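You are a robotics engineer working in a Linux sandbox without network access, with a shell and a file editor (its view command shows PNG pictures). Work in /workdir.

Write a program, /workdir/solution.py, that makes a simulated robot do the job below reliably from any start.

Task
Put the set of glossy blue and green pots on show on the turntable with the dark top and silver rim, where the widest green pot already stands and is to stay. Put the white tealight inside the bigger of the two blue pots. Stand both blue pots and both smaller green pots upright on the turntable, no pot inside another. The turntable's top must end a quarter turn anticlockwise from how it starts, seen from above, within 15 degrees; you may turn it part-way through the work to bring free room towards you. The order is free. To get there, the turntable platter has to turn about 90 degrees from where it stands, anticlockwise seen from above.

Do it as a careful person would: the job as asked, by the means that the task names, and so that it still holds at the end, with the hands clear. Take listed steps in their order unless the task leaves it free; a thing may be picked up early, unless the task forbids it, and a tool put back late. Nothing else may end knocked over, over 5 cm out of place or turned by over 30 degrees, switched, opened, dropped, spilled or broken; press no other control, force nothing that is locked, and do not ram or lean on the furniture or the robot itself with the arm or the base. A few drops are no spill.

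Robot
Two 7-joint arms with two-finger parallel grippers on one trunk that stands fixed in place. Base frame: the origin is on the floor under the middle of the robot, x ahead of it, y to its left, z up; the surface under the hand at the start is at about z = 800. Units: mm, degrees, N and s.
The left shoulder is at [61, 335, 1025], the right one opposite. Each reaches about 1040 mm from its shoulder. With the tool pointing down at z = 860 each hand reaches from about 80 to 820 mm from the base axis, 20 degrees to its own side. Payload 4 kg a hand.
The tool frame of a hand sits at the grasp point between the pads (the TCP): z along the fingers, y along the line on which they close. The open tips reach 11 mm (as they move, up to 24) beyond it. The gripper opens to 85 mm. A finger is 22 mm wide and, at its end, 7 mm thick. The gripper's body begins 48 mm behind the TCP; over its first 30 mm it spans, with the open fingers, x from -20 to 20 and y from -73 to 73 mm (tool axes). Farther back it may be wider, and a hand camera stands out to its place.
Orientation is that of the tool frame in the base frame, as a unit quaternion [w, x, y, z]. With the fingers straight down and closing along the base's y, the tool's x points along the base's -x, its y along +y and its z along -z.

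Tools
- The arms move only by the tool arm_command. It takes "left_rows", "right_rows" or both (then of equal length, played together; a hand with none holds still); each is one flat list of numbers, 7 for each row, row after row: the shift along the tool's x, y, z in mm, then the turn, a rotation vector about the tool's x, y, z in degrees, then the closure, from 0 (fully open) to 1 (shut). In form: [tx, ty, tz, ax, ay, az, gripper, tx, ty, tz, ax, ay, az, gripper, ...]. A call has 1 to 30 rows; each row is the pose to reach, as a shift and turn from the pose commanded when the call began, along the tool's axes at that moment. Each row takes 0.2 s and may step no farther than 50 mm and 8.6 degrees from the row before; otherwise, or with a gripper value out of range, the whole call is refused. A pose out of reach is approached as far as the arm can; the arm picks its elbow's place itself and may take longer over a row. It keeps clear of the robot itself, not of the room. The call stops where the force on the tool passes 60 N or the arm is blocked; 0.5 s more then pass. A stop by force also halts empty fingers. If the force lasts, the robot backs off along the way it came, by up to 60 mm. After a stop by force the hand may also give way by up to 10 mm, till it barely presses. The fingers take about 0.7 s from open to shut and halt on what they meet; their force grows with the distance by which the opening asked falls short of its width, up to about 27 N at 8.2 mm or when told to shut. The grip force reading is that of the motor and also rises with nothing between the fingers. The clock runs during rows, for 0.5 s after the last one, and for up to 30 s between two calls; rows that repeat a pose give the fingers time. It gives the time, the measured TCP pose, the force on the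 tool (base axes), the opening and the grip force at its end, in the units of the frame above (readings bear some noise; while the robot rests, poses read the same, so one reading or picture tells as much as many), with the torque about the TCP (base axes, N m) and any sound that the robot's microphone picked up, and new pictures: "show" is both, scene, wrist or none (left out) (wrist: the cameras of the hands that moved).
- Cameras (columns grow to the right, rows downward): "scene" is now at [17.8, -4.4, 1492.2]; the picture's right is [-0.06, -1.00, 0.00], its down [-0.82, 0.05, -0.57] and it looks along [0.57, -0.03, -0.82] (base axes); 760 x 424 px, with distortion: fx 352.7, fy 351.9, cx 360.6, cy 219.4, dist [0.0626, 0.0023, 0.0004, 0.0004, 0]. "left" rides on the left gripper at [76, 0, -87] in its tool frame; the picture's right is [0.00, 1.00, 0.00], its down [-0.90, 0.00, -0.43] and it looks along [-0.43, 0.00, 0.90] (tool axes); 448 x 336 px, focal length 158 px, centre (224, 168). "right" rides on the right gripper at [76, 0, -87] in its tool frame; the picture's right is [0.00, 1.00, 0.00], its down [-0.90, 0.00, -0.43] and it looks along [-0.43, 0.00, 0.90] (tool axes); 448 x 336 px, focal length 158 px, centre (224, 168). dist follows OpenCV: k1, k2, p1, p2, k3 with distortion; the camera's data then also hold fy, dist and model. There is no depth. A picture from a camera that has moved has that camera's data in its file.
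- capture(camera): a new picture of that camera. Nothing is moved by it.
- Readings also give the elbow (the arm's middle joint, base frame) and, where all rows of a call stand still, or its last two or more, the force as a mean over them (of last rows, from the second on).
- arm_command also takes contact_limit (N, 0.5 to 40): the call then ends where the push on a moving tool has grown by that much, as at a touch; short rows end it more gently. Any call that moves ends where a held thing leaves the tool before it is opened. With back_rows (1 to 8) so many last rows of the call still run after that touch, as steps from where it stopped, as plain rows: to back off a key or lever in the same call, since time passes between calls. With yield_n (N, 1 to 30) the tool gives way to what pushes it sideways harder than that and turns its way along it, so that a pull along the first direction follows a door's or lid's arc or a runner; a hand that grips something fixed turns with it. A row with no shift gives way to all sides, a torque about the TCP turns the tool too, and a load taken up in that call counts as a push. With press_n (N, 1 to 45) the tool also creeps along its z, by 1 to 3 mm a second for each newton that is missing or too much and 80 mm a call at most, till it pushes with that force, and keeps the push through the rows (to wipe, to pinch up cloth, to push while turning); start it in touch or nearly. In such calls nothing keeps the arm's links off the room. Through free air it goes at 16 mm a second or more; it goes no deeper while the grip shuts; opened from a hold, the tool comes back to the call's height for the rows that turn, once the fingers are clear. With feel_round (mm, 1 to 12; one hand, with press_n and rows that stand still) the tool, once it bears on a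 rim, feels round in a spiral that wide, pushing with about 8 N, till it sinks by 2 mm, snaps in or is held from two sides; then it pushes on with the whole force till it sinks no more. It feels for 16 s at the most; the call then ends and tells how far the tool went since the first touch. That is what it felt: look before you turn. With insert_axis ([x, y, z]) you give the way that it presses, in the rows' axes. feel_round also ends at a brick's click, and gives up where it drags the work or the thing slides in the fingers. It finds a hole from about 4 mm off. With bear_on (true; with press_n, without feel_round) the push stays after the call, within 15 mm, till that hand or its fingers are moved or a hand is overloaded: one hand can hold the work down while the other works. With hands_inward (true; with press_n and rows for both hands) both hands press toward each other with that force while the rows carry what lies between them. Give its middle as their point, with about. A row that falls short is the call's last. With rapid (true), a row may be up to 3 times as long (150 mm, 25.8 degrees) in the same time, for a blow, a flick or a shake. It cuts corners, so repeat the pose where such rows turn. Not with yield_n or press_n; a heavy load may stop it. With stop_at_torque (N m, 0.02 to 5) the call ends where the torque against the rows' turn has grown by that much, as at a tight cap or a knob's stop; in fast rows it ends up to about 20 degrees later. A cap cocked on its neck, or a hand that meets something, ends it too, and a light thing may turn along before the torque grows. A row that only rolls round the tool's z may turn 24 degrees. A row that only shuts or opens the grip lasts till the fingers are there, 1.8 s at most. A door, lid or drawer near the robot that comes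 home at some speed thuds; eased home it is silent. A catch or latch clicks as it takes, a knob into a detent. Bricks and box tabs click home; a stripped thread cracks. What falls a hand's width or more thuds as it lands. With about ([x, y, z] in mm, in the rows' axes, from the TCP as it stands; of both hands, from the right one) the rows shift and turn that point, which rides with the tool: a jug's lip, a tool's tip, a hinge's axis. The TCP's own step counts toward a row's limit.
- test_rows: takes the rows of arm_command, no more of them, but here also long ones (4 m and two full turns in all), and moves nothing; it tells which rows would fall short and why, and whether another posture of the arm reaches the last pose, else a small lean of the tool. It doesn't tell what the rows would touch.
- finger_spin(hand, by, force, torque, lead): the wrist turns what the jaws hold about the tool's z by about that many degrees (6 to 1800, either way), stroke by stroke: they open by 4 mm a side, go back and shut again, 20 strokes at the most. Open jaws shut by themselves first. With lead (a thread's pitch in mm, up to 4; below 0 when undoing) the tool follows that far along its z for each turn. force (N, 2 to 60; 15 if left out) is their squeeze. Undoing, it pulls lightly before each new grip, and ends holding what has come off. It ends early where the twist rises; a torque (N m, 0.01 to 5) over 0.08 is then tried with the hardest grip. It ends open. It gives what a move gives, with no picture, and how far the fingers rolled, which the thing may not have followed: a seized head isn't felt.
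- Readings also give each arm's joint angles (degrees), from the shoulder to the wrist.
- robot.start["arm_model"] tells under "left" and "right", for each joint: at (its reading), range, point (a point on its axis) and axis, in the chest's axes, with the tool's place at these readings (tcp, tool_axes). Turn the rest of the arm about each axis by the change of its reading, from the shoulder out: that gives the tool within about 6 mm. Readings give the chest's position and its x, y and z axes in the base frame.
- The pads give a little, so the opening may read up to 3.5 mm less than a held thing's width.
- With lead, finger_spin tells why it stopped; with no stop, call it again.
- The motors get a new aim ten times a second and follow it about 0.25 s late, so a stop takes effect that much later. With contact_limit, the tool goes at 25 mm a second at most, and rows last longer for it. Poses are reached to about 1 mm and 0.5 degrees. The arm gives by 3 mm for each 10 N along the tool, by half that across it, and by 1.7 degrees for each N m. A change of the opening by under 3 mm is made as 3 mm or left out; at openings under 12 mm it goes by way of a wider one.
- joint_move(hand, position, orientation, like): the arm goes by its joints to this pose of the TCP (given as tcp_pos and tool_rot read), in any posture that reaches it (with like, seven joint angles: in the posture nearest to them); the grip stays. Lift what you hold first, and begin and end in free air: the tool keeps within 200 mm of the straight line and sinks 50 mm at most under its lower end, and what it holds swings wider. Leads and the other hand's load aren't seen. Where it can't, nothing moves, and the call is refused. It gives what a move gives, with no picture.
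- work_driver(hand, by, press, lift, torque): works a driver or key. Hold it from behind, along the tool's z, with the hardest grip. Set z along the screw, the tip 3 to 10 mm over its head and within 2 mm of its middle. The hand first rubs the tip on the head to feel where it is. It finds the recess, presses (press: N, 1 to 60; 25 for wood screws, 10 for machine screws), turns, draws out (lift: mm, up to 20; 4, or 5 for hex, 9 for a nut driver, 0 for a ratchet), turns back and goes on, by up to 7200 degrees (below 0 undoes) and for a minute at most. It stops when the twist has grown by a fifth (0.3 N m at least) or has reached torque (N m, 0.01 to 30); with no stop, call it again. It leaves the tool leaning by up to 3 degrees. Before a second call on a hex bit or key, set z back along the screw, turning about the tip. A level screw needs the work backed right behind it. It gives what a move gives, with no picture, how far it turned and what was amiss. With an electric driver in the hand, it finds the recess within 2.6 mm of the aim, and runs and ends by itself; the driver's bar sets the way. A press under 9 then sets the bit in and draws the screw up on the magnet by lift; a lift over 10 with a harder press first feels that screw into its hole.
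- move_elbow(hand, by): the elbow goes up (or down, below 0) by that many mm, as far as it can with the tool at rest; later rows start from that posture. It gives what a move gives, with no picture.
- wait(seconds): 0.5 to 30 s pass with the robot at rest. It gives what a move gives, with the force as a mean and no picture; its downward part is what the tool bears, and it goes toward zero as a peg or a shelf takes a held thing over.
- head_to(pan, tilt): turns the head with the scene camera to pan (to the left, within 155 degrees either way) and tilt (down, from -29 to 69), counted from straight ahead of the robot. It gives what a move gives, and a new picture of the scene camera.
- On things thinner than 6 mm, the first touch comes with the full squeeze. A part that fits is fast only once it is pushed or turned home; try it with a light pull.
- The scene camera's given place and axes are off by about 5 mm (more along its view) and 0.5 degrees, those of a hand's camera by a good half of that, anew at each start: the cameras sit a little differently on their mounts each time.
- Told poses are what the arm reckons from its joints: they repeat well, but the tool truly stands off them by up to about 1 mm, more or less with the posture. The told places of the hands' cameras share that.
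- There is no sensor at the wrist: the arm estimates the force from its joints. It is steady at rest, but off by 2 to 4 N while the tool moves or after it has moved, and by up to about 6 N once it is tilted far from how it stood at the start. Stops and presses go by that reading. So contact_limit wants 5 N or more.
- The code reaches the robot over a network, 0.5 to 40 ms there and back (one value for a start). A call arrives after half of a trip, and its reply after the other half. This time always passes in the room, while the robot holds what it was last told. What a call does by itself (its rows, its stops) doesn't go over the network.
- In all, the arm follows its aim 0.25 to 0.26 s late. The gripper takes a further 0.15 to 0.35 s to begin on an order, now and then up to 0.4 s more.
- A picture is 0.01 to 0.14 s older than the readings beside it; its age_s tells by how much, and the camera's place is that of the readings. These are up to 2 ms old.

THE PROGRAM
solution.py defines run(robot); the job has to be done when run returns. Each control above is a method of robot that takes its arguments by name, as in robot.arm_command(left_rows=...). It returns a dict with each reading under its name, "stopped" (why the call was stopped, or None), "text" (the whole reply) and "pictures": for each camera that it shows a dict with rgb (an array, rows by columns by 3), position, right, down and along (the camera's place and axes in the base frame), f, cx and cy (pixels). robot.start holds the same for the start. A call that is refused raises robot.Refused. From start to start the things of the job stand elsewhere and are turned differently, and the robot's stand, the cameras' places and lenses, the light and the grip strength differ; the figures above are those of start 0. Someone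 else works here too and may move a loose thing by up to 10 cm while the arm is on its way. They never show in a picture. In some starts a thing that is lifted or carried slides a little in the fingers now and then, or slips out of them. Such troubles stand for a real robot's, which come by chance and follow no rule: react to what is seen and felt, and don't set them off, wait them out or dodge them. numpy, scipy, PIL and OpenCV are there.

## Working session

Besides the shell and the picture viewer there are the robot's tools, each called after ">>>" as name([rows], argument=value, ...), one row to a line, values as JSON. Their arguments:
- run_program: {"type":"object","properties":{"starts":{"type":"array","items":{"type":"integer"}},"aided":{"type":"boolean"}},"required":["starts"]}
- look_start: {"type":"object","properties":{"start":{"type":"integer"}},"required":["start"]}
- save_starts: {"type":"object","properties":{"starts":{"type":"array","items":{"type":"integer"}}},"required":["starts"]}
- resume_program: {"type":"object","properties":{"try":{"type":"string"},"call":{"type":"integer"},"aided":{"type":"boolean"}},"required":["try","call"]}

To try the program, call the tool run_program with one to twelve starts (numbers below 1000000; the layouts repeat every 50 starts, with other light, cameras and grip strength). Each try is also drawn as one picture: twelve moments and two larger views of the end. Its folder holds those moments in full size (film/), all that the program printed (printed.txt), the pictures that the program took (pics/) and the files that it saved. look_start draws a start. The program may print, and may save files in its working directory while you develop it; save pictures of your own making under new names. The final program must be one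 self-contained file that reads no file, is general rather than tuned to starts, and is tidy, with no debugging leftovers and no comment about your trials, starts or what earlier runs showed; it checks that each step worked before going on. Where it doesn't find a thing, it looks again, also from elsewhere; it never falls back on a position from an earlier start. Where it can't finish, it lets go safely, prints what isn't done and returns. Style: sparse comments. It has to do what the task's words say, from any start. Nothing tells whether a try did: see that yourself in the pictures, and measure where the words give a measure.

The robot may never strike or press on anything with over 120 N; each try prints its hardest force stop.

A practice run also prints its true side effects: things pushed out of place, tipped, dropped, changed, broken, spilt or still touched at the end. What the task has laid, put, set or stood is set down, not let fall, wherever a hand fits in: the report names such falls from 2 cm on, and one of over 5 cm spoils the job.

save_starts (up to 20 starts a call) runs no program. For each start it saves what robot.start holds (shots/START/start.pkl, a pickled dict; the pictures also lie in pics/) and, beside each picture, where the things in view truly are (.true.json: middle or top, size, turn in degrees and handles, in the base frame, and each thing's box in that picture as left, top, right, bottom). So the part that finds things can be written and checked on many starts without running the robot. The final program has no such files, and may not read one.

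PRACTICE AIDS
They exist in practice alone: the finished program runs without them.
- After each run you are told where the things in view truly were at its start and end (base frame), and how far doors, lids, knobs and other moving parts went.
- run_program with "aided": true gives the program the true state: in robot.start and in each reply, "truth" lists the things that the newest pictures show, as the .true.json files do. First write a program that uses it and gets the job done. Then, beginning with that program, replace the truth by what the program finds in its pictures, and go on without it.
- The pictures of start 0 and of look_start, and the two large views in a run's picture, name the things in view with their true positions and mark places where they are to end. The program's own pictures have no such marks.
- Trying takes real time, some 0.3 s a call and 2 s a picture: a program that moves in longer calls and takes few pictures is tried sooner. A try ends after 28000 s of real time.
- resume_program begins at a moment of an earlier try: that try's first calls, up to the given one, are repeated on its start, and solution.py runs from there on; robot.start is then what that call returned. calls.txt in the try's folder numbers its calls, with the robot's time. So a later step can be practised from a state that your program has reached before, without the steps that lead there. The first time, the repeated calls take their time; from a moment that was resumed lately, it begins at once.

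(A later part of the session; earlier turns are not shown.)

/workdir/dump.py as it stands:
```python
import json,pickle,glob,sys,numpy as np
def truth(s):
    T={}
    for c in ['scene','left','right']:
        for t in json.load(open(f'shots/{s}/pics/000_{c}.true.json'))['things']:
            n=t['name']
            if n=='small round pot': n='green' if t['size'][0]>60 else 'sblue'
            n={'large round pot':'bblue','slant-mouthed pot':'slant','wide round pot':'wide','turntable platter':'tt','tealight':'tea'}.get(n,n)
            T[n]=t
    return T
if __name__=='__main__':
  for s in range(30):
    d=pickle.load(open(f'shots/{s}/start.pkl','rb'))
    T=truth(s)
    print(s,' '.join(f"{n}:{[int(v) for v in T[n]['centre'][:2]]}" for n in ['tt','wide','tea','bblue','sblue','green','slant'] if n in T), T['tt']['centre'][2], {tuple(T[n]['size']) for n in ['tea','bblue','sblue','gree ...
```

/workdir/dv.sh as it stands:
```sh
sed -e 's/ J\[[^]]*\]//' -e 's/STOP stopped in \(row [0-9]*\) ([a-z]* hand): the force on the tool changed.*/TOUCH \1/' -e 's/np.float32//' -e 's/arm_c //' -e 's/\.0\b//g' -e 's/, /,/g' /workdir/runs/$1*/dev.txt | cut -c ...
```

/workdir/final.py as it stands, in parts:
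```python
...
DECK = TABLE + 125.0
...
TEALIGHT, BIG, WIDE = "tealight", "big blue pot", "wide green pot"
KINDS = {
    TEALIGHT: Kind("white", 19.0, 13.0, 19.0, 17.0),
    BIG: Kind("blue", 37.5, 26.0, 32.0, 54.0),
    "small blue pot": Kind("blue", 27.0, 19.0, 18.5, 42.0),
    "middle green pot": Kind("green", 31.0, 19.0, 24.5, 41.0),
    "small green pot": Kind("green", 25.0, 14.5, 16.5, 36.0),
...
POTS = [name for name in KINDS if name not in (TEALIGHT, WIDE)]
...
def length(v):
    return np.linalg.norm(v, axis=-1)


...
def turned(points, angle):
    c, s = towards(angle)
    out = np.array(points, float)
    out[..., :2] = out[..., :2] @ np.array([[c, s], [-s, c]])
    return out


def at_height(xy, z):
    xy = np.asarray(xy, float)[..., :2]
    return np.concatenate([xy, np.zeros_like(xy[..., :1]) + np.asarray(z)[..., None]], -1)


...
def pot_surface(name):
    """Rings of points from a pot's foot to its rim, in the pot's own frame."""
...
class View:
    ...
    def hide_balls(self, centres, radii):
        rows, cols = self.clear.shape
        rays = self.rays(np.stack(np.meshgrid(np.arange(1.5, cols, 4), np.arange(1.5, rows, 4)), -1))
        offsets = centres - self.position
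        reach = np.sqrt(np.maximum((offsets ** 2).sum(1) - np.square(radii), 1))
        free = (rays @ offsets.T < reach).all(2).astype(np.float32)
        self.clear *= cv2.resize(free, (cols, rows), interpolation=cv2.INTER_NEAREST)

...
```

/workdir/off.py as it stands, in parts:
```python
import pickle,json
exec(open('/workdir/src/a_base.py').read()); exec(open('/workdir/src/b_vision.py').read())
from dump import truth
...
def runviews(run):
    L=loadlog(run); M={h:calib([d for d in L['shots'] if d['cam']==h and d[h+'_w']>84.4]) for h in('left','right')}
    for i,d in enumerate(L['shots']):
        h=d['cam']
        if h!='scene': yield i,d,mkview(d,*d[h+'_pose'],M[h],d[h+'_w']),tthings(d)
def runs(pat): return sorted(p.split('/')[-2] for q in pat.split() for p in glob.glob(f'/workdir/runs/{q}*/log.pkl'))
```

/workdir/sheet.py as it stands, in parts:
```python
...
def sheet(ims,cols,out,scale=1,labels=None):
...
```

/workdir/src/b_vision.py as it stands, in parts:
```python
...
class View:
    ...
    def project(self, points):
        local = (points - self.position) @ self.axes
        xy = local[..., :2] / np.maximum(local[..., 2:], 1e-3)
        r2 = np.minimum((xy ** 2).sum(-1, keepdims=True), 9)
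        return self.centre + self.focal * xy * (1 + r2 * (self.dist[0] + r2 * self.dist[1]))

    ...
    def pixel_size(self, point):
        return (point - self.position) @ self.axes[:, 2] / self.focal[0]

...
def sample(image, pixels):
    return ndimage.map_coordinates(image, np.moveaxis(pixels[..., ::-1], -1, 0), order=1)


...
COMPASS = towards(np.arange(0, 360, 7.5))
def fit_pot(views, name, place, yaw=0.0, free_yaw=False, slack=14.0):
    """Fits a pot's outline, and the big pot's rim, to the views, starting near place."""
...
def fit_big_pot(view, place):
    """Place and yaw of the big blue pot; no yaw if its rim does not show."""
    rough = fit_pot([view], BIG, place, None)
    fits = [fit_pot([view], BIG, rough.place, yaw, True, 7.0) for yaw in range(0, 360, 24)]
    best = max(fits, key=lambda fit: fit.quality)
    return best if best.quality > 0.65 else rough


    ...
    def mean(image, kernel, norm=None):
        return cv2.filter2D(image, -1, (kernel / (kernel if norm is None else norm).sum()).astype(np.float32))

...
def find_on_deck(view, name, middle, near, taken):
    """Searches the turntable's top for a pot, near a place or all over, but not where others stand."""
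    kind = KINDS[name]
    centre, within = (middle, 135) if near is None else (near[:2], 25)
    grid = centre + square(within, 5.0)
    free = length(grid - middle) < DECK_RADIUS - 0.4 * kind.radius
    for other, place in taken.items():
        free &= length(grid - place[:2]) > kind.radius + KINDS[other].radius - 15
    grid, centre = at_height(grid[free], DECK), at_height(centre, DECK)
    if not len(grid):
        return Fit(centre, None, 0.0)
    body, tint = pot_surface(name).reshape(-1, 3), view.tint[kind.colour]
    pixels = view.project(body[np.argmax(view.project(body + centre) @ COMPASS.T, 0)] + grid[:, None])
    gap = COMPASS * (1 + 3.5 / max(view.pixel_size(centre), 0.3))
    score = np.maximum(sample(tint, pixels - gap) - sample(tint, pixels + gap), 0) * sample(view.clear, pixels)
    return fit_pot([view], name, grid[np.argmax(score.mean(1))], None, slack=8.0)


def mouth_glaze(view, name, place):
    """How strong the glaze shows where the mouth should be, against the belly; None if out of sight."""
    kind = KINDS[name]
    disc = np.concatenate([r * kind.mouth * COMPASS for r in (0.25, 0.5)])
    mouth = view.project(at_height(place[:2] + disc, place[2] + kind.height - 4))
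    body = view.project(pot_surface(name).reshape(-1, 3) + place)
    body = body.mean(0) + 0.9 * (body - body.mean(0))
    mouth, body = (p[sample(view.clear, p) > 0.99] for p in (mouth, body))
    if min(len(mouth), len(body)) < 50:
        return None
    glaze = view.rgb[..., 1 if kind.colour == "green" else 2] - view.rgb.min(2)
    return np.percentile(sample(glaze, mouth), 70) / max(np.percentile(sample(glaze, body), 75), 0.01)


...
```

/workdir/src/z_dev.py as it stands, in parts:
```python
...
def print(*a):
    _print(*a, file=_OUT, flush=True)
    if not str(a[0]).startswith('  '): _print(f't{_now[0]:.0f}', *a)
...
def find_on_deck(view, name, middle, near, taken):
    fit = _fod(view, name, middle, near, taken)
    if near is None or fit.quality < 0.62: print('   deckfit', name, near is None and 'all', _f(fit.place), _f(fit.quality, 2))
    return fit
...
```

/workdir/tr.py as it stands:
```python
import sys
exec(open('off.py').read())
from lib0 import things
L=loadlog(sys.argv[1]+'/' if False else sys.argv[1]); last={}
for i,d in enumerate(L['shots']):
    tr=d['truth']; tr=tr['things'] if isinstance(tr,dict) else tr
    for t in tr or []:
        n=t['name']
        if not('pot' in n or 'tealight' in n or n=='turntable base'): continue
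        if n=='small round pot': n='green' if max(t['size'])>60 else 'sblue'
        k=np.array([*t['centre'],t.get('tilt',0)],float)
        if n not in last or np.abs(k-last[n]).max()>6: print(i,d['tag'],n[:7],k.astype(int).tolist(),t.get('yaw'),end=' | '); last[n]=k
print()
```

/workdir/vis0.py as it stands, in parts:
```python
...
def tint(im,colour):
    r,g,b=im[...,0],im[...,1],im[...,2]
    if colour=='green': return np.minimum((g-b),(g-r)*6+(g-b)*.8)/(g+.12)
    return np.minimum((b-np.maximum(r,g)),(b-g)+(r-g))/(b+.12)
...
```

>>> run_program(starts=[1,5,6,7], aided=true)

```text
start 1: the program ran to its end; ended at 293 s after 164 calls; force stops 0; side effects: none; picture: runs/015_start1/film.png
truly, at the start (base frame, mm): tealight middle [233.0, -250.0, 808.0], turned 169.0 degrees; large round pot middle [303.0, -339.0, 827.0], turned -145.0 degrees; top of the turntable top [830.0, 0.0, 925.0], turned -90.0 degrees; small round pot middle [343.0, 359.0, 821.0], turned 110.0 degrees; small round pot middle [400.0, 43.0, 821.0], turned -108.0 degrees; turntable platter middle [830.0, 0.0, 919.0], turned to -0.0 degrees (shut 0.0, open 90.0); slant-mouthed pot middle [246.0, 159.0, 818.0], turned 67.0 degrees; rolling pin middle [485.0, -340.0, 828.0], turned -90.0 degrees; wooden rib middle [484.0, 223.0, 803.0], turned -20.0 degrees; cut-out clay disc middle [580.0, -330.0, 809.0], turned -90.0 degrees; cut-out clay disc middle [600.0, -310.0, 809.0], turned -90.0 degrees; scrap dish middle [600.0, -330.0, 818.0], turned -90.0 degrees; cut-out clay disc middle [600.0, -350.0, 809.0], turned -90.0 degrees; cut-out clay disc middle [620.0, -330.0, 809.0], turned -90.0 degrees; drill clutch ring middle [613.0, 409.0, 958.0], turned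 to 320.4 degrees (shut 0.0, open 320.0); cordless drill middle [558.0, 399.0, 893.0], turned 10.0 degrees
truly, at the end (base frame, mm): tealight middle [917.0, 8.0, 938.0], turned 133.0 degrees; large round pot middle [917.0, 8.0, 952.0], turned -160.0 degrees; top of the turntable top [830.0, 0.0, 925.0], turned 1.0 degrees; small round pot middle [879.0, -78.0, 946.0], turned 146.0 degrees; small round pot middle [785.0, -77.0, 946.0], turned -175.0 degrees; turntable platter middle [830.0, 0.0, 919.0], turned to 91.2 degrees (shut 0.0, open 90.0); slant-mouthed pot middle [744.0, -5.0, 943.0], turned -38.0 degrees; wheel speed dial middle [470.0, 622.0, 854.0], turned to 0.0 degrees (shut 0.0, open 240.0); water bowl middle [320.0, 680.0, 831.0], turned -90.0 degrees; wheel direction switch middle [471.0, 788.0, 850.0], slid to -0.0 (shut 0.0, open 12.0); bisque test tile middle [470.0, -620.0, 804.0], turned -90.0 degrees; liner brush middle [333.0, -760.0, 805.0], turned -89.0 degrees; water spray bottle trigger middle [430.0, -951.0, 980.0], turned to -0.0 degrees (shut 0.0, open 20.0); mop brush middle [300.0, -760.0, 805.0], turned -92.0 degrees; round brush middle [366.0, -760.0, 805.0], turned -86.0 degrees; stirring stick middle [250.0, -760.0, 802.0], turned -92.0 degrees
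truly, parts that move: turntable platter turns from 0 (shut) to 90 (open) degrees: -0 at the start, -0.1 to 91.5 on the way, 91.2 at the end; drill clutch ring turns from 0 (shut) to 320 (open) degrees: 320.4 at the start, 320.4 to 320.4 on the way, 320.4 at the end; wheel speed dial turns from 0 (shut) to 240 (open) degrees: 0 at the start, 0 to 0 on the way, 0 at the end; wheel direction switch slides from 0 (shut) to 12 (open) mm: -0 at the start, -0 to -0 on the way, -0 at the end; wheel power switch slides from 0 (shut) to 12 (open) mm: -0 at the start, -0 to -0 on the way, -0 at the end; drill direction selector slides from -4 (shut) to 4 (open) mm: 4 at the start, 4 to 4 on the way, 4 at the end; water spray bottle trigger turns from 0 (shut) to 20 (open) degrees: -0 at the start, -0 to -0 on the way, -0 at the end; drill chuck with its bit turns from 0 (shut) to 90 (open) degrees: 0 at the start, 0 to 0 on the way, 0 at the end
t293 Done; the platter has turned 90 degrees.

start 5: the program ran to its end; ended at 271 s after 146 calls; force stops 0; side effects: none; picture: runs/015_start5/film.png
truly, at the start (base frame, mm): tealight middle [383.0, -80.0, 808.0], turned 146.0 degrees; large round pot middle [293.0, -104.0, 827.0], turned -155.0 degrees; top of the turntable top [830.0, 50.0, 925.0], turned -90.0 degrees; small round pot middle [271.0, 38.0, 821.0], turned -17.0 degrees; small round pot middle [267.0, 162.0, 821.0], turned 104.0 degrees; turntable platter middle [830.0, 50.0, 919.0], turned to -0.0 degrees (shut 0.0, open 90.0); slant-mouthed pot middle [382.0, -238.0, 818.0], turned 161.0 degrees; wooden rib middle [530.0, 243.0, 803.0], turned -20.0 degrees; rolling pin middle [485.0, -290.0, 828.0], turned -90.0 degrees;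 drill clutch ring middle [613.0, 458.0, 958.0], turned to 320.4 degrees (shut 0.0, open 320.0); cordless drill middle [558.0, 449.0, 893.0], turned 10.0 degrees; drill chuck with its bit middle [650.0, 465.0, 958.0], turned to 0.0 degrees (shut 0.0, open 90.0); cut-out clay disc middle [580.0, -280.0, 809.0], turned -90.0 degrees; cut-out clay disc middle [600.0, -260.0, 809.0], turned -90.0 degrees; scrap dish middle [600.0, -280.0, 818.0], turned -90.0 degrees; cut-out clay disc middle [600.0, -300.0, 809.0], turned -90.0 degrees
truly, at the end (base frame, mm): tealight middle [916.0, 61.0, 938.0], turned 94.0 degrees; large round pot middle [916.0, 62.0, 952.0], turned -142.0 degrees; top of the turntable top [830.0, 50.0, 925.0], turned 2.0 degrees; small round pot middle [875.0, -24.0, 946.0], turned -45.0 degrees; small round pot middle [790.0, -29.0, 946.0], turned 26.0 degrees; turntable platter middle [830.0, 50.0, 919.0], turned to 91.9 degrees (shut 0.0, open 90.0); slant-mouthed pot middle [744.0, 42.0, 943.0], turned -104.0 degrees; wheel speed dial middle [470.0, 672.0, 854.0], turned to 0.0 degrees (shut 0.0, open 240.0); water spray bottle trigger middle [429.0, -901.0, 980.0], turned to -0.0 degrees (shut 0.0, open 20.0); water bowl middle [320.0, 730.0, 831.0], turned -90.0 degrees; liner brush middle [333.0, -710.0, 805.0], turned -89.0 degrees; mop brush middle [300.0, -710.0, 805.0], turned -92.0 degrees; round brush middle [366.0, -710.0, 805.0], turned -86.0 degrees; stirring stick middle [250.0, -710.0, 802.0], turned -92.0 degrees; drill clutch ring middle [613.0, 458.0, 958.0], turned to 320.4 degrees (shut 0.0, open 320.0); bisque test tile middle [470.0, -670.0, 804.0], turned -90.0 degrees
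truly, parts that move: turntable platter turns from 0 (shut) to 90 (open) degrees: -0 at the start, -0.4 to 92.1 on the way, 91.9 at the end; drill clutch ring turns from 0 (shut) to 320 (open) degrees: 320.4 at the start, 320.4 to 320.4 on the way, 320.4 at the end; drill chuck with its bit turns from 0 (shut) to 90 (open) degrees: 0 at the start, 0 to 0 on the way, 0 at the end; wheel speed dial turns from 0 (shut) to 240 (open) degrees: 0 at the start, 0 to 0 on the way, 0 at the end; drill direction selector slides from -4 (shut) to 4 (open) mm: 4 at the start, 4 to 4 on the way, 4 at the end; water spray bottle trigger turns from 0 (shut) to 20 (open) degrees: -0 at the start, -0 to -0 on the way, -0 at the end; drill trigger slides from 0 (shut) to 8 (open) mm: -0 at the start, -0 to -0 on the way, -0 at the end; wheel direction switch slides from 0 (shut) to 12 (open) mm: -0 at the start, -0 to -0 on the way, -0 at the end
t271 Done; the platter has turned 92 degrees.

start 6: the program ran to its end; ended at 313 s after 169 calls; force stops 0; side effects: none; picture: runs/015_start6/film.png
truly, at the start (base frame, mm): tealight middle [401.0, -329.0, 808.0], turned 88.0 degrees; large round pot middle [366.0, -64.0, 827.0], turned 5.0 degrees; top of the turntable top [930.0, 0.0, 925.0], turned -90.0 degrees; small round pot middle [470.0, -17.0, 821.0], turned 3.0 degrees; small round pot middle [347.0, 383.0, 821.0], turned 31.0 degrees; turntable platter middle [930.0, 0.0, 919.0], turned to -0.0 degrees (shut 0.0, open 90.0); slant-mouthed pot middle [467.0, 78.0, 818.0], turned -75.0 degrees; wooden rib middle [521.0, 222.0, 803.0], turned -20.0 degrees; cordless drill middle [658.0, 399.0, 893.0], turned 10.0 degrees; drill clutch ring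 middle [713.0, 408.0, 958.0], turned to 320.4 degrees (shut 0.0, open 320.0); drill chuck with its bit middle [750.0, 415.0, 958.0], turned to 0.0 degrees (shut 0.0, open 90.0)
truly, at the end (base frame, mm): large round pot middle [1020.0, 12.0, 952.0], turned 4.0 degrees; top of the turntable top [930.0, 0.0, 925.0], turned 1.0 degrees; small round pot middle [984.0, -72.0, 946.0], turned 32.0 degrees; small round pot middle [894.0, -82.0, 946.0], turned -30.0 degrees; turntable platter middle [930.0, 0.0, 919.0], turned to 91.5 degrees (shut 0.0, open 90.0); slant-mouthed pot middle [843.0, -11.0, 943.0], turned -146.0 degrees; water bowl middle [420.0, 680.0, 831.0], turned -90.0 degrees; stirring stick middle [350.0, -760.0, 802.0], turned -92.0 degrees; wheel speed dial middle [570.0, 622.0, 854.0], turned to 0.0 degrees (shut 0.0, open 240.0); mop brush middle [400.0, -760.0, 805.0], turned -92.0 degrees; liner brush middle [433.0, -760.0, 805.0], turned -89.0 degrees; sponge middle [370.0, 840.0, 816.0]; round brush middle [466.0, -760.0, 805.0], turned -86.0 degrees; water spray bottle trigger middle [529.0, -951.0, 980.0], turned to -0.0 degrees (shut 0.0, open 20.0); wheel direction switch middle [571.0, 788.0, 850.0], slid to -0.0 (shut 0.0, open 12.0); bisque test tile middle [570.0, -620.0, 804.0], turned -90.0 degrees
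truly, parts that move: turntable platter turns from 0 (shut) to 90 (open) degrees: -0 at the start, -0.3 to 91.8 on the way, 91.5 at the end; drill clutch ring turns from 0 (shut) to 320 (open) degrees: 320.4 at the start, 320.4 to 320.4 on the way, 320.4 at the end; drill chuck with its bit turns from 0 (shut) to 90 (open) degrees: 0 at the start, 0 to 0 on the way, 0 at the end; wheel speed dial turns from 0 (shut) to 240 (open) degrees: 0 at the start, 0 to 0 on the way, 0 at the end; wheel direction switch slides from 0 (shut) to 12 (open) mm: -0 at the start, -0 to -0 on the way, -0 at the end; wheel power switch slides from 0 (shut) to 12 (open) mm: -0 at the start, -0 to -0 on the way, -0 at the end; water spray bottle trigger turns from 0 (shut) to 20 (open) degrees: -0 at the start, -0 to -0 on the way, -0 at the end
t36 Looking again: stopped in row 7 (right hand): the held thing left the tool; the commanded pose is now the measured one.
t313 Done; the platter has turned 96 degrees.

start 7: the program ran to its end; ended at 320 s after 180 calls; force stops 0; side effects: none; picture: runs/015_start7/film.png
truly, at the start (base frame, mm): tealight middle [252.0, -168.0, 808.0], turned -125.0 degrees; large round pot middle [349.0, -396.0, 827.0], turned 122.0 degrees; top of the turntable top [830.0, 0.0, 925.0], turned -90.0 degrees; small round pot middle [257.0, 130.0, 821.0], turned 17.0 degrees; small round pot middle [336.0, 250.0, 821.0], turned 64.0 degrees; turntable platter middle [830.0, 0.0, 919.0], turned to -0.0 degrees (shut 0.0, open 90.0); slant-mouthed pot middle [351.0, 144.0, 818.0], turned 135.0 degrees; rolling pin middle [485.0, -340.0, 828.0], turned -90.0 degrees; wooden rib middle [566.0, 222.0, 803.0], turned -20.0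 degrees; drill clutch ring middle [613.0, 408.0, 958.0], turned to 320.4 degrees (shut 0.0, open 320.0); cordless drill middle [558.0, 399.0, 893.0], turned 10.0 degrees; drill trigger middle [587.0, 404.0, 915.0], slid to -0.0 (shut 0.0, open 8.0)
truly, at the end (base frame, mm): tealight middle [919.0, 10.0, 938.0], turned -91.0 degrees; large round pot middle [918.0, 10.0, 952.0], turned 166.0 degrees; top of the turntable top [830.0, 0.0, 925.0], turned 2.0 degrees; small round pot middle [873.0, -72.0, 946.0], turned -96.0 degrees; small round pot middle [793.0, -78.0, 946.0], turned 9.0 degrees; turntable platter middle [830.0, 0.0, 919.0], turned to 91.6 degrees (shut 0.0, open 90.0); slant-mouthed pot middle [746.0, -9.0, 943.0], turned 57.0 degrees; bisque test tile middle [470.0, -620.0, 804.0], turned -90.0 degrees; liner brush middle [333.0, -760.0, 805.0], turned -89.0 degrees; water spray bottle trigger middle [429.0, -951.0, 980.0], turned to -0.0 degrees (shut 0.0, open 20.0); mop brush middle [300.0, -760.0, 805.0], turned -92.0 degrees; round brush middle [366.0, -760.0, 805.0], turned -86.0 degrees; stirring stick middle [250.0, -760.0, 802.0], turned -92.0 degrees; drill direction selector middle [568.0, 404.0, 932.0], slid to 4.0 (shut -4.0, open 4.0); bisque test tile middle [470.0, -720.0, 804.0], turned -90.0 degrees; drill clutch ring middle [613.0, 408.0, 958.0], turned to 320.4 degrees (shut 0.0, open 320.0)
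truly, parts that move: turntable platter turns from 0 (shut) to 90 (open) degrees: -0 at the start, -0.4 to 91.6 on the way, 91.6 at the end; drill clutch ring turns from 0 (shut) to 320 (open) degrees: 320.4 at the start, 320.4 to 320.4 on the way, 320.4 at the end; drill trigger slides from 0 (shut) to 8 (open) mm: -0 at the start, -0 to -0 on the way, -0 at the end; wheel speed dial turns from 0 (shut) to 240 (open) degrees: 0 at the start, 0 to 0 on the way, 0 at the end; drill chuck with its bit turns from 0 (shut) to 90 (open) degrees: 0 at the start, 0 to 0 on the way, 0 at the end; wheel head turns from 0 (shut) to 90 (open) degrees: -0 at the start, -0 to -0 on the way, -0 at the end; water spray bottle trigger turns from 0 (shut) to 20 (open) degrees: -0 at the start, -0 to -0 on the way, -0 at the end; drill direction selector slides from -4 (shut) to 4 (open) mm: 4 at the start, 4 to 4 on the way, 4 at the end
t35 Looking again: the tealight has been moved.
t320 Done; the platter has turned 93 degrees.
```

```bash
cd /workdir; python3 tr.py 015_start6; ./dv.sh 015_start6 200 | grep -v '^  #' | grep -v plans | cut -c1-210; ./dv.sh 015_start6 150 | sed -n '18,34p'
```

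```text
0 #3 tealigh [401, -329, 808, 0] 88.0 | 0 #3 large r [366, -64, 827, 0] 5.0 | 0 #3 green [470, -17, 821, 0] 3.0 | 0 #3 sblue [347, 383, 821, 0] 31.0 | 0 #3 slant-m [467, 78, 818, 0] -75.0 | 3 #7 wide ro [1003, 33, 952, 0] -98.0 | 3 #7 turntab [930, 0, 851, 0] -90.0 | 7 #25 tealigh [361, -202, 808, 0] 85.0 | 14 #42 tealigh [358, 4, 888, 0] 82.0 | 15 #46 tealigh [371, -61, 876, 0] 11.0 | 16 #54 tealigh [365, -63, 813, 0] 8.0 | 20 #68 tealigh [766, -137, 1000, 0] -85.0 | 20 #68 large r [765, -138, 1014, 0] -87.0 | 21 #75 tealigh [940, -90, 938, 0] -86.0 | 21 #75 large r [939, -90, 952, 0] -88.0 | 26 #89 green [728, -80, 1008, 3] -60.0 | 27 #96 green [857, -52, 946, 0] -59.0 | 29 #120 tealigh [1019, 12, 938, 0] 6.0 | 29 #120 large r [1020, 11, 952, 0] 3.0 | 29 #120 green [984, -72, 946, 0] 32.0 | 29 #120 wide ro [895, 72, 952, 0] -7.0 | 33 #132 sblue [767, -144, 1006, 3] -29.0 | 34 #139 sblue [894, -82, 946, 0] -30.0 | 39 #153 slant-m [726, -69, 1004, 4] -146.0 | 40 #160 slant-m [843, -11, 943, 0] -146.0 | 
   deckfit wide green pot all [1003.8,32,925] 0.65
   inspect [930.5,-2] err [0.5,-2] turn 0 {'wide gree': [1,-1]}
   survey {'wide green pot': [1003.8,32,925],'big blue pot': [370.4,-68.6,800],'small blue pot': [348.3,384.7,800],'middle green pot': [478.7,-18.5,800],'small green pot': [465.9,75.7,800],'tealight':
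   route right ['tealight','big blue pot'] room [9.2] [[404,-332,831,78,0,0],[370,-69,910,64,0,0]]
   locate tealight ([400.5,-329,800],0.78,None,'err',[-0.5,0],88,'up',False)
   locate tealight ([400.5,-329,800],0.78,None,'err',[-0.5,0],88,'up',False)
   locate tealight ([400.5,-328,800],0.78,None,'err',[-0.5,1],88,'up',False)
   locate tealight ([400.5,-328,800],0.8,None,'err',[-0.5,1],88,'up',False)
Looking again: stopped in row 7 (right hand): the held thing left the tool; the commanded pose is now the measured one.
   inspect [930.5,-2.5] err [0.5,-3] turn 0 {'wide gree': [1,-1]}
   survey {'wide green pot': [1003.8,31.5,925],'big blue pot': [376.3,-60.3,800],'small blue pot': [354.1,384.2,800],'middle green pot': [485.6,-19.5,800],'small green pot': [470.5,81.9,800],'tealight
   route left ['tealight','big blue pot'] room [52] [[368,-204,831,-71,0,0],[376,-60,910,-74,0,0]]
   locate tealight ([361.5,-203,800],0.74,None,'err',[0.5,-1],85,'up',False)
   locate tealight ([361.5,-203,800],0.74,None,'err',[0.5,-1],85,'up',False)
   locate tealight ([360.5,-204,800],0.71,None,'err',[-0.5,-2],85,'up',False)
   locate tealight ([360.5,-204,800],0.77,None,'err',[-0.5,-2],85,'up',False)
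   locate big blue pot ([365.6,-66.1,800],0.96,5,'err',[-0.4,-2.1],5,'up',0.07)
   locate big blue pot ([365.1,-66.5,800],0.96,10,'err',[-0.9,-2.5],5,'up',-1)
   locate big blue pot ([364.3,-65,800],0.96,5,'err',[-0.7,-1],6,'up',0.13)
   route right ['big blue pot'] room [15.5] [[365,-67,828,109,51,0],[937,-90,953,16,51,0]]
   locate big blue pot ([365.4,-64.4,800],0.93,6,'err',[0.4,-0.4],6,'up',0.14)
   locate big blue pot ([365.2,-64,800],0.93,5,'err',[0.2,-0],6,'up',0.16)
   locate big blue pot ([365.2,-63.9,800],0.91,5,'err',[0.2,0.1],6,'up',0.21)
   deckfit wide green pot False [1006.3,34.8,925] 0.62
   inspect [930.5,-2.5] err [0.5,-3] turn 0 {'wide gree': [3,2]}
   locate big blue pot ([938.1,-90.4,925],0.86,-91,'err',[-0.9,-0.4],-88,'up',0.12)
   deckfit big blue pot False [948.8,-89,925] 0.56
   inspect [930.5,-2] err [2,-1.5] turn 4.1 {'wide gree': [2,2],'big blue ': [10,1]}
   route right ['middle green pot'] room [24.9] [[484,-24,824,75,42,0],[854,-53,949,12,42,0]]
   locate middle green pot ([471.2,-15.7,800],0.94,None,'err',[1.2,1.3],3,'up',0.23)
   locate middle green pot ([471.3,-15.5,800],0.94,None,'err',[1.3,1.5],3,'up',0.23)
   locate middle green pot ([471.3,-15.3,800],0.87,None,'err',[1.3,1.7],3,'up',0.33)
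   deckfit wide green pot False [997.1,27.7,925] 0.53
   deckfit big blue pot False [945.6,-90.1,925] 0.57
   inspect [930.5,-2] err [2,-1.5] turn 2.4 {'wide gree': [-6,-4],'big blue ': [7,-0]}
   locate middle green pot ([857.7,-52.6,925],0.94,None,'err',[0.7,-0.6],-59,'up',0.19)
   deckfit big blue pot False [943.9,-91,925] 0.6
   inspect [930.5,-2.2] err [0,-2.5] turn 2.2 {'wide gree': [2,-1],'big blue ': [5,-1],'middle gr': [1,-1]}
   route left ['platter','wide green pot','big blue pot','middle green pot'] room [38] [[761,117,919,-35,90,90],[785,-25,919,9,90,90]]
   deckfit big blue pot False [1025,9.3,925] 0.52
   deckfit middle green pot False [988.5,-70.4,925] 0.61
   inspect [930.5,-2] err [0,-1.2] turn 94.6 {'wide gree': [-4,-3],'big blue ': [5,-2],'middle gr': [5,2]}
   route right ['small blue pot'] room [25.1] [[354,378,825,89,44,0],[889,-83,950,26,44,0]]
   locate small blue pot ([346.4,384.3,800],0.87,None,'err',[-0.6,1.3],31,'up',0.08)
   locate small blue pot ([346.9,384.3,800],0.85,None,'err',[-0.1,1.3],31,'up',0.08)
   locate small blue pot ([346.2,384.3,800],0.67,None,'err',[-0.8,1.3],31,'up',0.09)
   deckfit wide green pot False [893.6,68.5,925] 0.6
   inspect [930.5,-2] err [0,-1.2] turn 94.5 {'wide gree': [-1,-3],'big blue ': [2,-0],'middle gr': [4,2]}
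   locate small blue pot ([893.9,-80.6,925],0.87,None,'err',[-0.1,1.4],-30,'up',0.06)
   deckfit big blue pot False [1025.8,10.6,925] 0.48
   deckfit middle green pot False [988.9,-69.7,925] 0.6
   inspect [930.5,-1.8] err [0.5,-1] turn 94.3 {'wide gree': [-3,-2],'big blue ': [6,-1],'middle gr': [5,2],'small blu': [-3,1]}
   route right ['small green pot'] room [16.2] [[472,73,824,98,58,0],[836,-15,949,26,58,0]]
   locate small green pot ([466.9,77.9,800],0.92,None,'err',[-0.1,-0.1],-75,'up',0.38)
   locate small green pot ([466.5,78.2,800],0.9,None,'err',[-0.5,0.2],-75,'up',0.37)
   locate small green pot ([466.4,79.5,800],0.9,None,'err',[-0.6,1.5],-75,'up',0.37)
   deckfit big blue pot False [1023.6,14,925] 0.4
   deckfit small blue pot False [895.4,-82.1,925] 0.61
   deckfit big blue pot all [1025.9,10.6,925] 0.44
   inspect [930.5,-1.8] err [0.5,-1] turn 96.6 {'wide gree': [-6,-4],'middle gr': [3,2],'small blu': [1,-0]}
   locate small green pot ([842.4,-13.1,925],0.64,None,'err',[-0.6,-2.1],-146,'up',0.39)
   deckfit big blue pot False [1026.3,9.5,925] 0.48
   deckfit middle green pot False [988.5,-70.6,925] 0.6
   deckfit small green pot False [841.4,-14.4,925] 0.59
   inspect [930.5,-1.8] err [0,-1.8] turn 94.8 {'wide gree': [-3,-3],'big blue ': [6,-2],'middle gr': [5,1],'small blu': [-3,1],'small gre': [-2,-3]}
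   deckfit wide green pot False [893.4,73.4,925] 0.56
   deckfit big blue pot False [1025,9.4,925] 0.52
   inspect [930.2,-1.6] err [-1.5,0.8] turn 94.1 {'wide gree': [-2,1],'big blue ': [5,-3],'middle gr': [3,-1],'small blu': [1,-2],'small gre': [-1,1]}
   deckfit big blue pot False [1022.7,13.8,925] 0.44
   deckfit middle green pot False [989,-69.6,925] 0.6
   deckfit small green pot False [841.2,-14.1,925] 0.59
   deckfit big blue pot all [1022.7,13.9,925] 0.44
   inspect [930,-1.5] err [-0.2,-1.1] turn 96 {'wide gree': [-3,-3],'middle gr': [5,2],'small blu': [-2,1],'small gre': [-2,-3]}
Done; the platter has turned 96 degrees.
   locate tealight ([400.5,-329,800],0.78,None,'err',[-0.5,0],88,'up',False)
  #12 r t27 p[399.9,-328.6,885.8] w85.1 el1363 F[-0.2,-2,2.6]  
  #13 shot 5 right
   locate tealight ([400.5,-328,800],0.78,None,'err',[-0.5,1],88,'up',False)
  #14 r t30 p[400.9,-328.4,831.2] w85.1 el1339 F[1,-2.3,1.3]  
  #15 shot 6 right
   locate tealight ([400.5,-328,800],0.8,None,'err',[-0.5,1],88,'up',False)
  #16 r t33 p[400.9,-328.4,831.6] w37.3 el1340 F[0.9,-2.3,1.3]  
  #17 r t34 p[400.5,-328.4,910] w37.3 el1370 F[0,-1.2,-1.1]  
  #18 r t36 p[346.6,-140.1,909.8] w3.6 el1391 F[0.6,-1.1,1] STOP stopped in row 7 (right hand): the held thing left the tool; the commanded pose is no
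Looking again: stopped in row 7 (right hand): the held thing left the tool; the commanded pose is now the measured one.
  #19 r t37 p[346.6,-140,909.8] w0 el1391 F[-0.9,-1.2,0.8]  
  #20 r t38 p[346.6,-140,909.8] w20.1 el1391 F[-0.8,-1.3,0.7]  
  #21 r t39 p[346.2,-140.2,970.4] w20.1 el1409 F[0,-1,-0.5]  
  #22 r t41 p[346.2,-140.1,969.7] w85.1 el1409 F[0,-0.8,0.4]  
  #23 r t42 p[346.6,-140.1,1085.4] w85.1 el1425 F[0.3,-1.5,0.5]  
  #24 joint r t48 p[329.9,-620,1164.8] w85.1 el1445 F[-0.1,0.2,1.2]  
```

View /workdir/runs/015_start6/film.png

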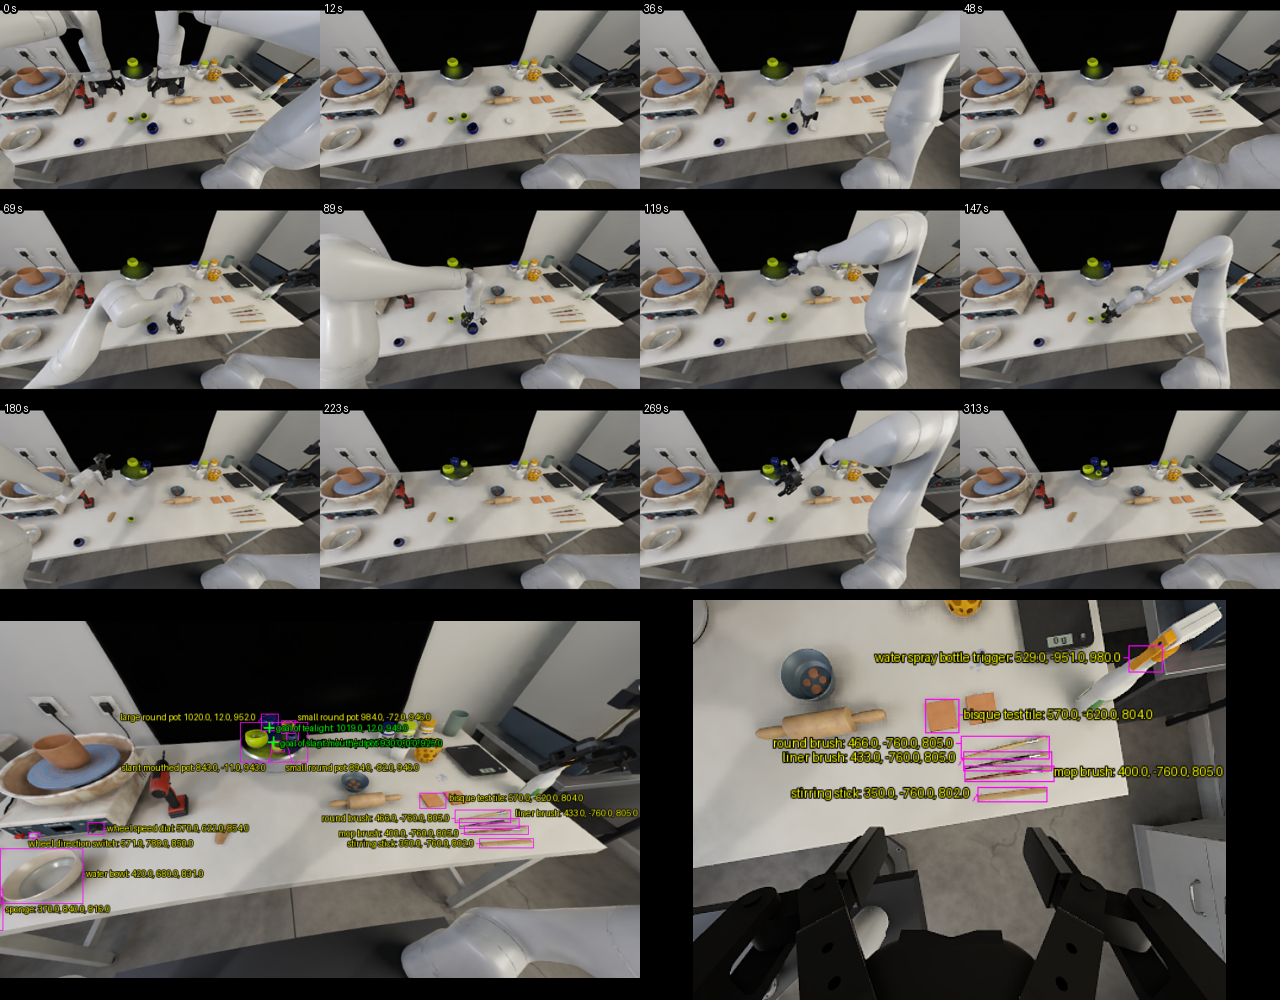

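```bash
cd /workdir; cat > t22.py <<'EOF'
import sys
exec(open('off.py').read())
from multiprocessing import Pool
def one(run):
    out=[]; last={}
    for i,d,v,T in runviews(run):
        last.update(T)
        if 'inspect' not in d or 'tt' not in T: continue
        w=d[d['cam']+'_w']; p,R=d[d['cam']+'_pose']
        if w<80: v.hide_balls((p+9*R[:,2])[None],w/2+8)
        c=np.array(T['tt']['centre'][:2])
        on={n:at_height(t['centre'],DECK) for n,t in last.items() if n in KINDS and n!=TEALIGHT and 930<t['centre'][2]<960 and np.linalg.norm(t['centre'][:2]-c)<140}
        for n in (WIDE,*POTS):
            if n in on and n in T:
                f=find_on_deck(v,n,c,on[n]+(6,-5,0),{}); out.append((n,'near',w<80,f.quality,length(f.place-on[n])))
                f=find_on_deck(v,n,c,None,{k:q for k,q in on.items() if k!=n}); out.append((n,'all',w<80,f.quality,length(f.place-on[n])))
            elif n not in on:
                f=find_on_deck(v,n,c,None,on); out.append((n,'false',w<80,f.quality,0))
            for m in on:
                if m!=n and n!=WIDE and KINDS[m].colour==KINDS[n].colour:
                    f=find_on_deck(v,n,c,on[m]+(6,-5,0),{}); out.append((n,'on '+m[:6],w<80,f.quality,0))
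    return out
U={}
for o in sum(Pool(8).map(one,runs(sys.argv[1])),[]): U.setdefault(o[:2]+(bool(o[2]),),[]).append(o[3:])
for k in sorted(U):
    a=np.array(U[k]); print(k,len(a),'q',np.percentile(a[:,0],[0,5,50,95,100]),'err',np.percentile(a[:,1],[50,90,100]).round(1) if a[:,1].any() else '')
EOF
nproc; time python3 t22.py "011 012 015"
```

```text
2
('big blue pot', 'all', False) 79 q [0.43 0.45 0.54 0.65 0.72] err [ 5.7  9.8 57.1]
('big blue pot', 'all', True) 12 q [0.26 0.33 0.53 0.67 0.68] err [ 9.8 60.2 62.5]
('big blue pot', 'false', False) 12 q [0.02 0.02 0.12 0.27 0.3 ] err 
('big blue pot', 'false', True) 4 q [0.02 0.03 0.09 0.15 0.16] err 
('big blue pot', 'near', False) 79 q [0.4  0.47 0.54 0.66 0.72] err [ 5.7  9.2 11.3]
('big blue pot', 'near', True) 12 q [0.32 0.37 0.58 0.89 0.91] err [ 4.6  8.6 10.6]
('big blue pot', 'on small ', False) 45 q [0.16 0.22 0.3  0.37 0.44] err 
('big blue pot', 'on small ', True) 4 q [0.26 0.27 0.33 0.36 0.36] err 
('middle green pot', 'all', False) 68 q [0.51 0.54 0.65 0.75 0.89] err [ 3.2  5.9 15.3]
('middle green pot', 'all', True) 8 q [0.62 0.63 0.75 0.8  0.8 ] err [3.4 5.1 6.3]
('middle green pot', 'false', False) 23 q [0.   0.   0.13 0.32 0.32] err 
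('middle green pot', 'false', True) 8 q [0.   0.01 0.1  0.2  0.23] err 
('middle green pot', 'near', False) 68 q [0.5  0.54 0.66 0.75 0.89] err [ 3.   5.8 15.3]
('middle green pot', 'near', True) 8 q [0.63 0.64 0.75 0.81 0.81] err [3.3 4.8 5.4]
('middle green pot', 'on small ', False) 33 q [0.37 0.38 0.51 0.89 0.93] err 
('middle green pot', 'on wide g', False) 91 q [0.25 0.26 0.33 0.4  0.44] err 
('middle green pot', 'on wide g', True) 16 q [0.27 0.27 0.33 0.48 0.5 ] err 
('small blue pot', 'all', False) 45 q [0.58 0.66 0.76 0.87 0.89] err [2.  3.6 5.2]
('small blue pot', 'all', True) 4 q [0.56 0.57 0.61 0.68 0.69] err [1.1 3.  3.7]
('small blue pot', 'false', False) 46 q [0.05 0.09 0.32 0.46 0.52] err 
('small blue pot', 'false', True) 12 q [0.02 0.04 0.23 0.56 0.56] err 
('small blue pot', 'near', False) 45 q [0.58 0.67 0.76 0.87 0.89] err [2.  3.6 5.2]
('small blue pot', 'near', True) 4 q [0.56 0.57 0.62 0.7  0.71] err [1.1 3.  3.8]
('small blue pot', 'on big bl', False) 79 q [0.24 0.26 0.37 0.46 0.48] err 
('small blue pot', 'on big bl', True) 12 q [0.24 0.26 0.34 0.9  0.95] err 
('small green pot', 'all', False) 33 q [0.59 0.6  0.65 0.88 0.93] err [2.7 4.3 5.3]
('small green pot', 'false', False) 58 q [0.15 0.18 0.3  0.39 0.42] err 
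('small green pot', 'false', True) 16 q [0.   0.01 0.24 0.45 0.5 ] err 
('small green pot', 'near', False) 33 q [0.59 0.6  0.65 0.88 0.93] err [2.7 4.3 5.3]
('small green pot', 'on middle', False) 68 q [0.35 0.36 0.42 0.5  0.52] err 
('small green pot', 'on middle', True) 8 q [0.35 0.35 0.37 0.44 0.45] err 
('small green pot', 'on wide g', False) 91 q [0.25 0.25 0.28 0.31 0.35] err 
('small green pot', 'on wide g', True) 16 q [0.22 0.23 0.3  0.47 0.52] err 
('wide green pot', 'all', False) 91 q [0.46 0.56 0.69 0.76 0.78] err [2.9 5.4 8.4]
('wide green pot', 'all', True) 16 q [0.   0.03 0.63 0.74 0.74] err [ 4.8 86.8 99.5]
('wide green pot', 'near', False) 91 q [0.47 0.57 0.69 0.76 0.78] err [2.9 5.4 8.9]
('wide green pot', 'near', True) 16 q [0.   0.35 0.65 0.74 0.77] err [ 3.3  7.4 10. ]
real	0m14.764s
user	0m27.818s
sys	0m0.961s
```

```bash
cd /workdir; python3 - <<'EOF'
b=open('src/b_vision.py').read()
old=b[b.index("    body, tint = pot_surface(name).reshape(-1, 3), view.tint[kind.colour]\n    pixels = view.project(body[np"):b.index("def mouth_glaze")]
new='''    body, tint = pot_surface(name).reshape(-1, 3), view.tint[kind.colour]
    pixels = view.project(body[np.argmax(view.project(body + centre) @ COMPASS.T, 0)] + grid[:, None])
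    gap = COMPASS * (1 + 3.5 / max(view.pixel_size(centre), 0.3))
    score = np.maximum(sample(tint, pixels - gap) - sample(tint, pixels + gap), 0) * sample(view.clear, pixels)
    best = grid[np.argmax(score.mean(1))]
    fit = fit_big_pot(view, best) if name == BIG else fit_pot([view], name, best, None, slack=8.0)
    return fit._replace(yaw=score.mean(1).max())


'''
open('src/b_vision.py','w').write(b.replace(old,new).replace("return best if best.quality > 0.65 else rough","return best if best.quality > 0.55 else rough"))
t=open('t22.py').read()
t=t.replace("f.quality,length(f.place-on[n])","f.quality,length(f.place-on[n]),f.yaw").replace("f.quality,0)","f.quality,0,f.yaw)").replace("'err',","'c',np.percentile(a[:,2],[0,5,50,95,100]),'err',")
open('t22.py','w').write(t)
EOF
time python3 t22.py "011 012 015" | sed 's/ pot//; s/np.float64//g'; cat > t19.py <<'EOF'
import sys
exec(open('off.py').read())
ims=[]
for run,k in (('015_start6',-1),('015_start6',-2),('015_start6',2),('015_start6',3)):
    V=[(i,d,v,T) for i,d,v,T in runviews(run) if 'inspect' in d]
    i,d,v,T=V[k]
    im=cv2.resize(d['rgb'],None,fx=3,fy=3,interpolation=cv2.INTER_CUBIC)
    t=cv2.resize((np.stack([0*v.grey,v.tint['green'],v.tint['blue']],-1)*255).astype(np.uint8),None,fx=3,fy=3,interpolation=cv2.INTER_NEAREST)
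    for n in (WIDE,*POTS):
        if n in T:
            P=v.project(turned(pot_surface(n).reshape(-1,3),T[n]['yaw'])+at_height(T[n]['centre'],DECK)); h=cv2.convexHull(((P+.5)*3).astype(np.int32))
            cv2.polylines(t,[h],True,(255,0,0),1)
    ims+=[im[0:420,330:1030],t[0:420,330:1030]]
sheet(ims,2,'v/s.png')
EOF
python3 t19.py
```

```text
('big blue', 'all', False) 79 q [0.44 0.5  0.61 0.69 0.77] c [0.45 0.51 0.58 0.64 0.67] err [ 2.   5.  55.8]
('big blue', 'all', True) 12 q [0.32 0.37 0.65 0.78 0.8 ] c [0.25 0.26 0.5  0.66 0.67] err [ 3.1 59.4 60.8]
('big blue', 'false', False) 12 q [0.02 0.03 0.11 0.29 0.29] c [0.11 0.11 0.14 0.22 0.25] err 
('big blue', 'false', True) 4 q [0.02 0.03 0.06 0.16 0.18] c [0.06 0.07 0.09 0.1  0.1 ] err 
('big blue', 'near', False) 79 q [0.48 0.56 0.62 0.69 0.77] c [0.45 0.5  0.57 0.62 0.65] err [1.8 2.9 8.4]
('big blue', 'near', True) 12 q [0.61 0.61 0.68 0.98 0.99] c [0.1  0.11 0.47 0.62 0.62] err [1.5 4.4 8.7]
('big blue', 'on small ', False) 45 q [0.2  0.23 0.31 0.38 0.47] c [0.22 0.23 0.31 0.42 0.42] err 
('big blue', 'on small ', True) 4 q [0.26 0.28 0.37 0.38 0.39] c [0.27 0.27 0.3  0.35 0.36] err 
('middle green', 'all', False) 68 q [0.51 0.54 0.65 0.75 0.89] c [0.52 0.53 0.6  0.68 0.71] err [ 3.2  5.9 15.3]
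('middle green', 'all', True) 8 q [0.62 0.63 0.75 0.8  0.8 ] c [0.57 0.58 0.66 0.78 0.79] err [3.4 5.1 6.3]
('middle green', 'false', False) 23 q [0.   0.   0.13 0.32 0.32] c [0.2  0.2  0.24 0.32 0.33] err 
('middle green', 'false', True) 8 q [0.   0.01 0.1  0.2  0.23] c [0.28 0.28 0.29 0.34 0.35] err 
('middle green', 'near', False) 68 q [0.5  0.54 0.66 0.75 0.89] c [0.52 0.55 0.62 0.72 0.81] err [ 3.   5.8 15.3]
('middle green', 'near', True) 8 q [0.63 0.64 0.75 0.81 0.81] c [0.62 0.63 0.73 0.82 0.83] err [3.3 4.8 5.4]
('middle green', 'on small ', False) 33 q [0.37 0.38 0.51 0.89 0.93] c [0.4  0.41 0.45 0.54 0.58] err 
('middle green', 'on wide g', False) 91 q [0.25 0.26 0.33 0.4  0.44] c [0.31 0.32 0.36 0.42 0.44] err 
('middle green', 'on wide g', True) 16 q [0.27 0.27 0.33 0.48 0.5 ] c [0.05 0.12 0.34 0.42 0.42] err 
('small blue', 'all', False) 45 q [0.58 0.66 0.76 0.87 0.89] c [0.55 0.62 0.72 0.8  0.81] err [2.  3.6 5.2]
('small blue', 'all', True) 4 q [0.56 0.57 0.61 0.68 0.69] c [0.53 0.54 0.6  0.66 0.66] err [1.1 3.  3.7]
('small blue', 'false', False) 46 q [0.05 0.09 0.32 0.46 0.52] c [0.12 0.13 0.32 0.47 0.52] err 
('small blue', 'false', True) 12 q [0.02 0.04 0.23 0.56 0.56] c [0.09 0.09 0.26 0.44 0.48] err 
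('small blue', 'near', False) 45 q [0.58 0.67 0.76 0.87 0.89] c [0.54 0.65 0.74 0.81 0.86] err [2.  3.6 5.2]
('small blue', 'near', True) 4 q [0.56 0.57 0.62 0.7  0.71] c [0.6  0.6  0.63 0.65 0.66] err [1.1 3.  3.8]
('small blue', 'on big bl', False) 79 q [0.24 0.26 0.37 0.46 0.48] c [0.3  0.31 0.37 0.45 0.49] err 
('small blue', 'on big bl', True) 12 q [0.24 0.26 0.34 0.9  0.95] c [0.11 0.11 0.34 0.43 0.43] err 
('small green', 'all', False) 33 q [0.59 0.6  0.65 0.88 0.93] c [0.47 0.48 0.53 0.73 0.74] err [2.7 4.3 5.3]
('small green', 'false', False) 58 q [0.15 0.18 0.3  0.39 0.42] c [0.23 0.25 0.32 0.36 0.4 ] err 
('small green', 'false', True) 16 q [0.   0.01 0.24 0.45 0.5 ] c [0.22 0.23 0.32 0.46 0.47] err 
('small green', 'near', False) 33 q [0.59 0.6  0.65 0.88 0.93] c [0.5  0.5  0.56 0.73 0.74] err [2.7 4.3 5.3]
('small green', 'on middle', False) 68 q [0.35 0.36 0.42 0.5  0.52] c [0.35 0.38 0.44 0.48 0.48] err 
('small green', 'on middle', True) 8 q [0.35 0.35 0.37 0.44 0.45] c [0.41 0.42 0.44 0.49 0.5 ] err 
('small green', 'on wide g', False) 91 q [0.25 0.25 0.28 0.31 0.35] c [0.22 0.24 0.32 0.37 0.4 ] err 
('small green', 'on wide g', True) 16 q [0.22 0.23 0.3  0.47 0.52] c [0.05 0.14 0.32 0.38 0.44] err 
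('wide green', 'all', False) 91 q [0.46 0.56 0.69 0.76 0.78] c [0.49 0.56 0.65 0.73 0.75] err [2.9 5.4 8.4]
('wide green', 'all', True) 16 q [0.   0.03 0.63 0.74 0.74] c [0.2  0.27 0.45 0.7  0.74] err [ 4.8 86.8 99.5]
('wide green', 'near', False) 91 q [0.47 0.57 0.69 0.76 0.78] c [0.49 0.56 0.67 0.77 0.79] err [2.9 5.4 8.9]
('wide green', 'near', True) 16 q [0.   0.35 0.65 0.74 0.77] c [0.04 0.09 0.44 0.73 0.73] err [ 3.3  7.4 10. ]
real	0m30.118s
user	0m57.976s
sys	0m0.807s
```

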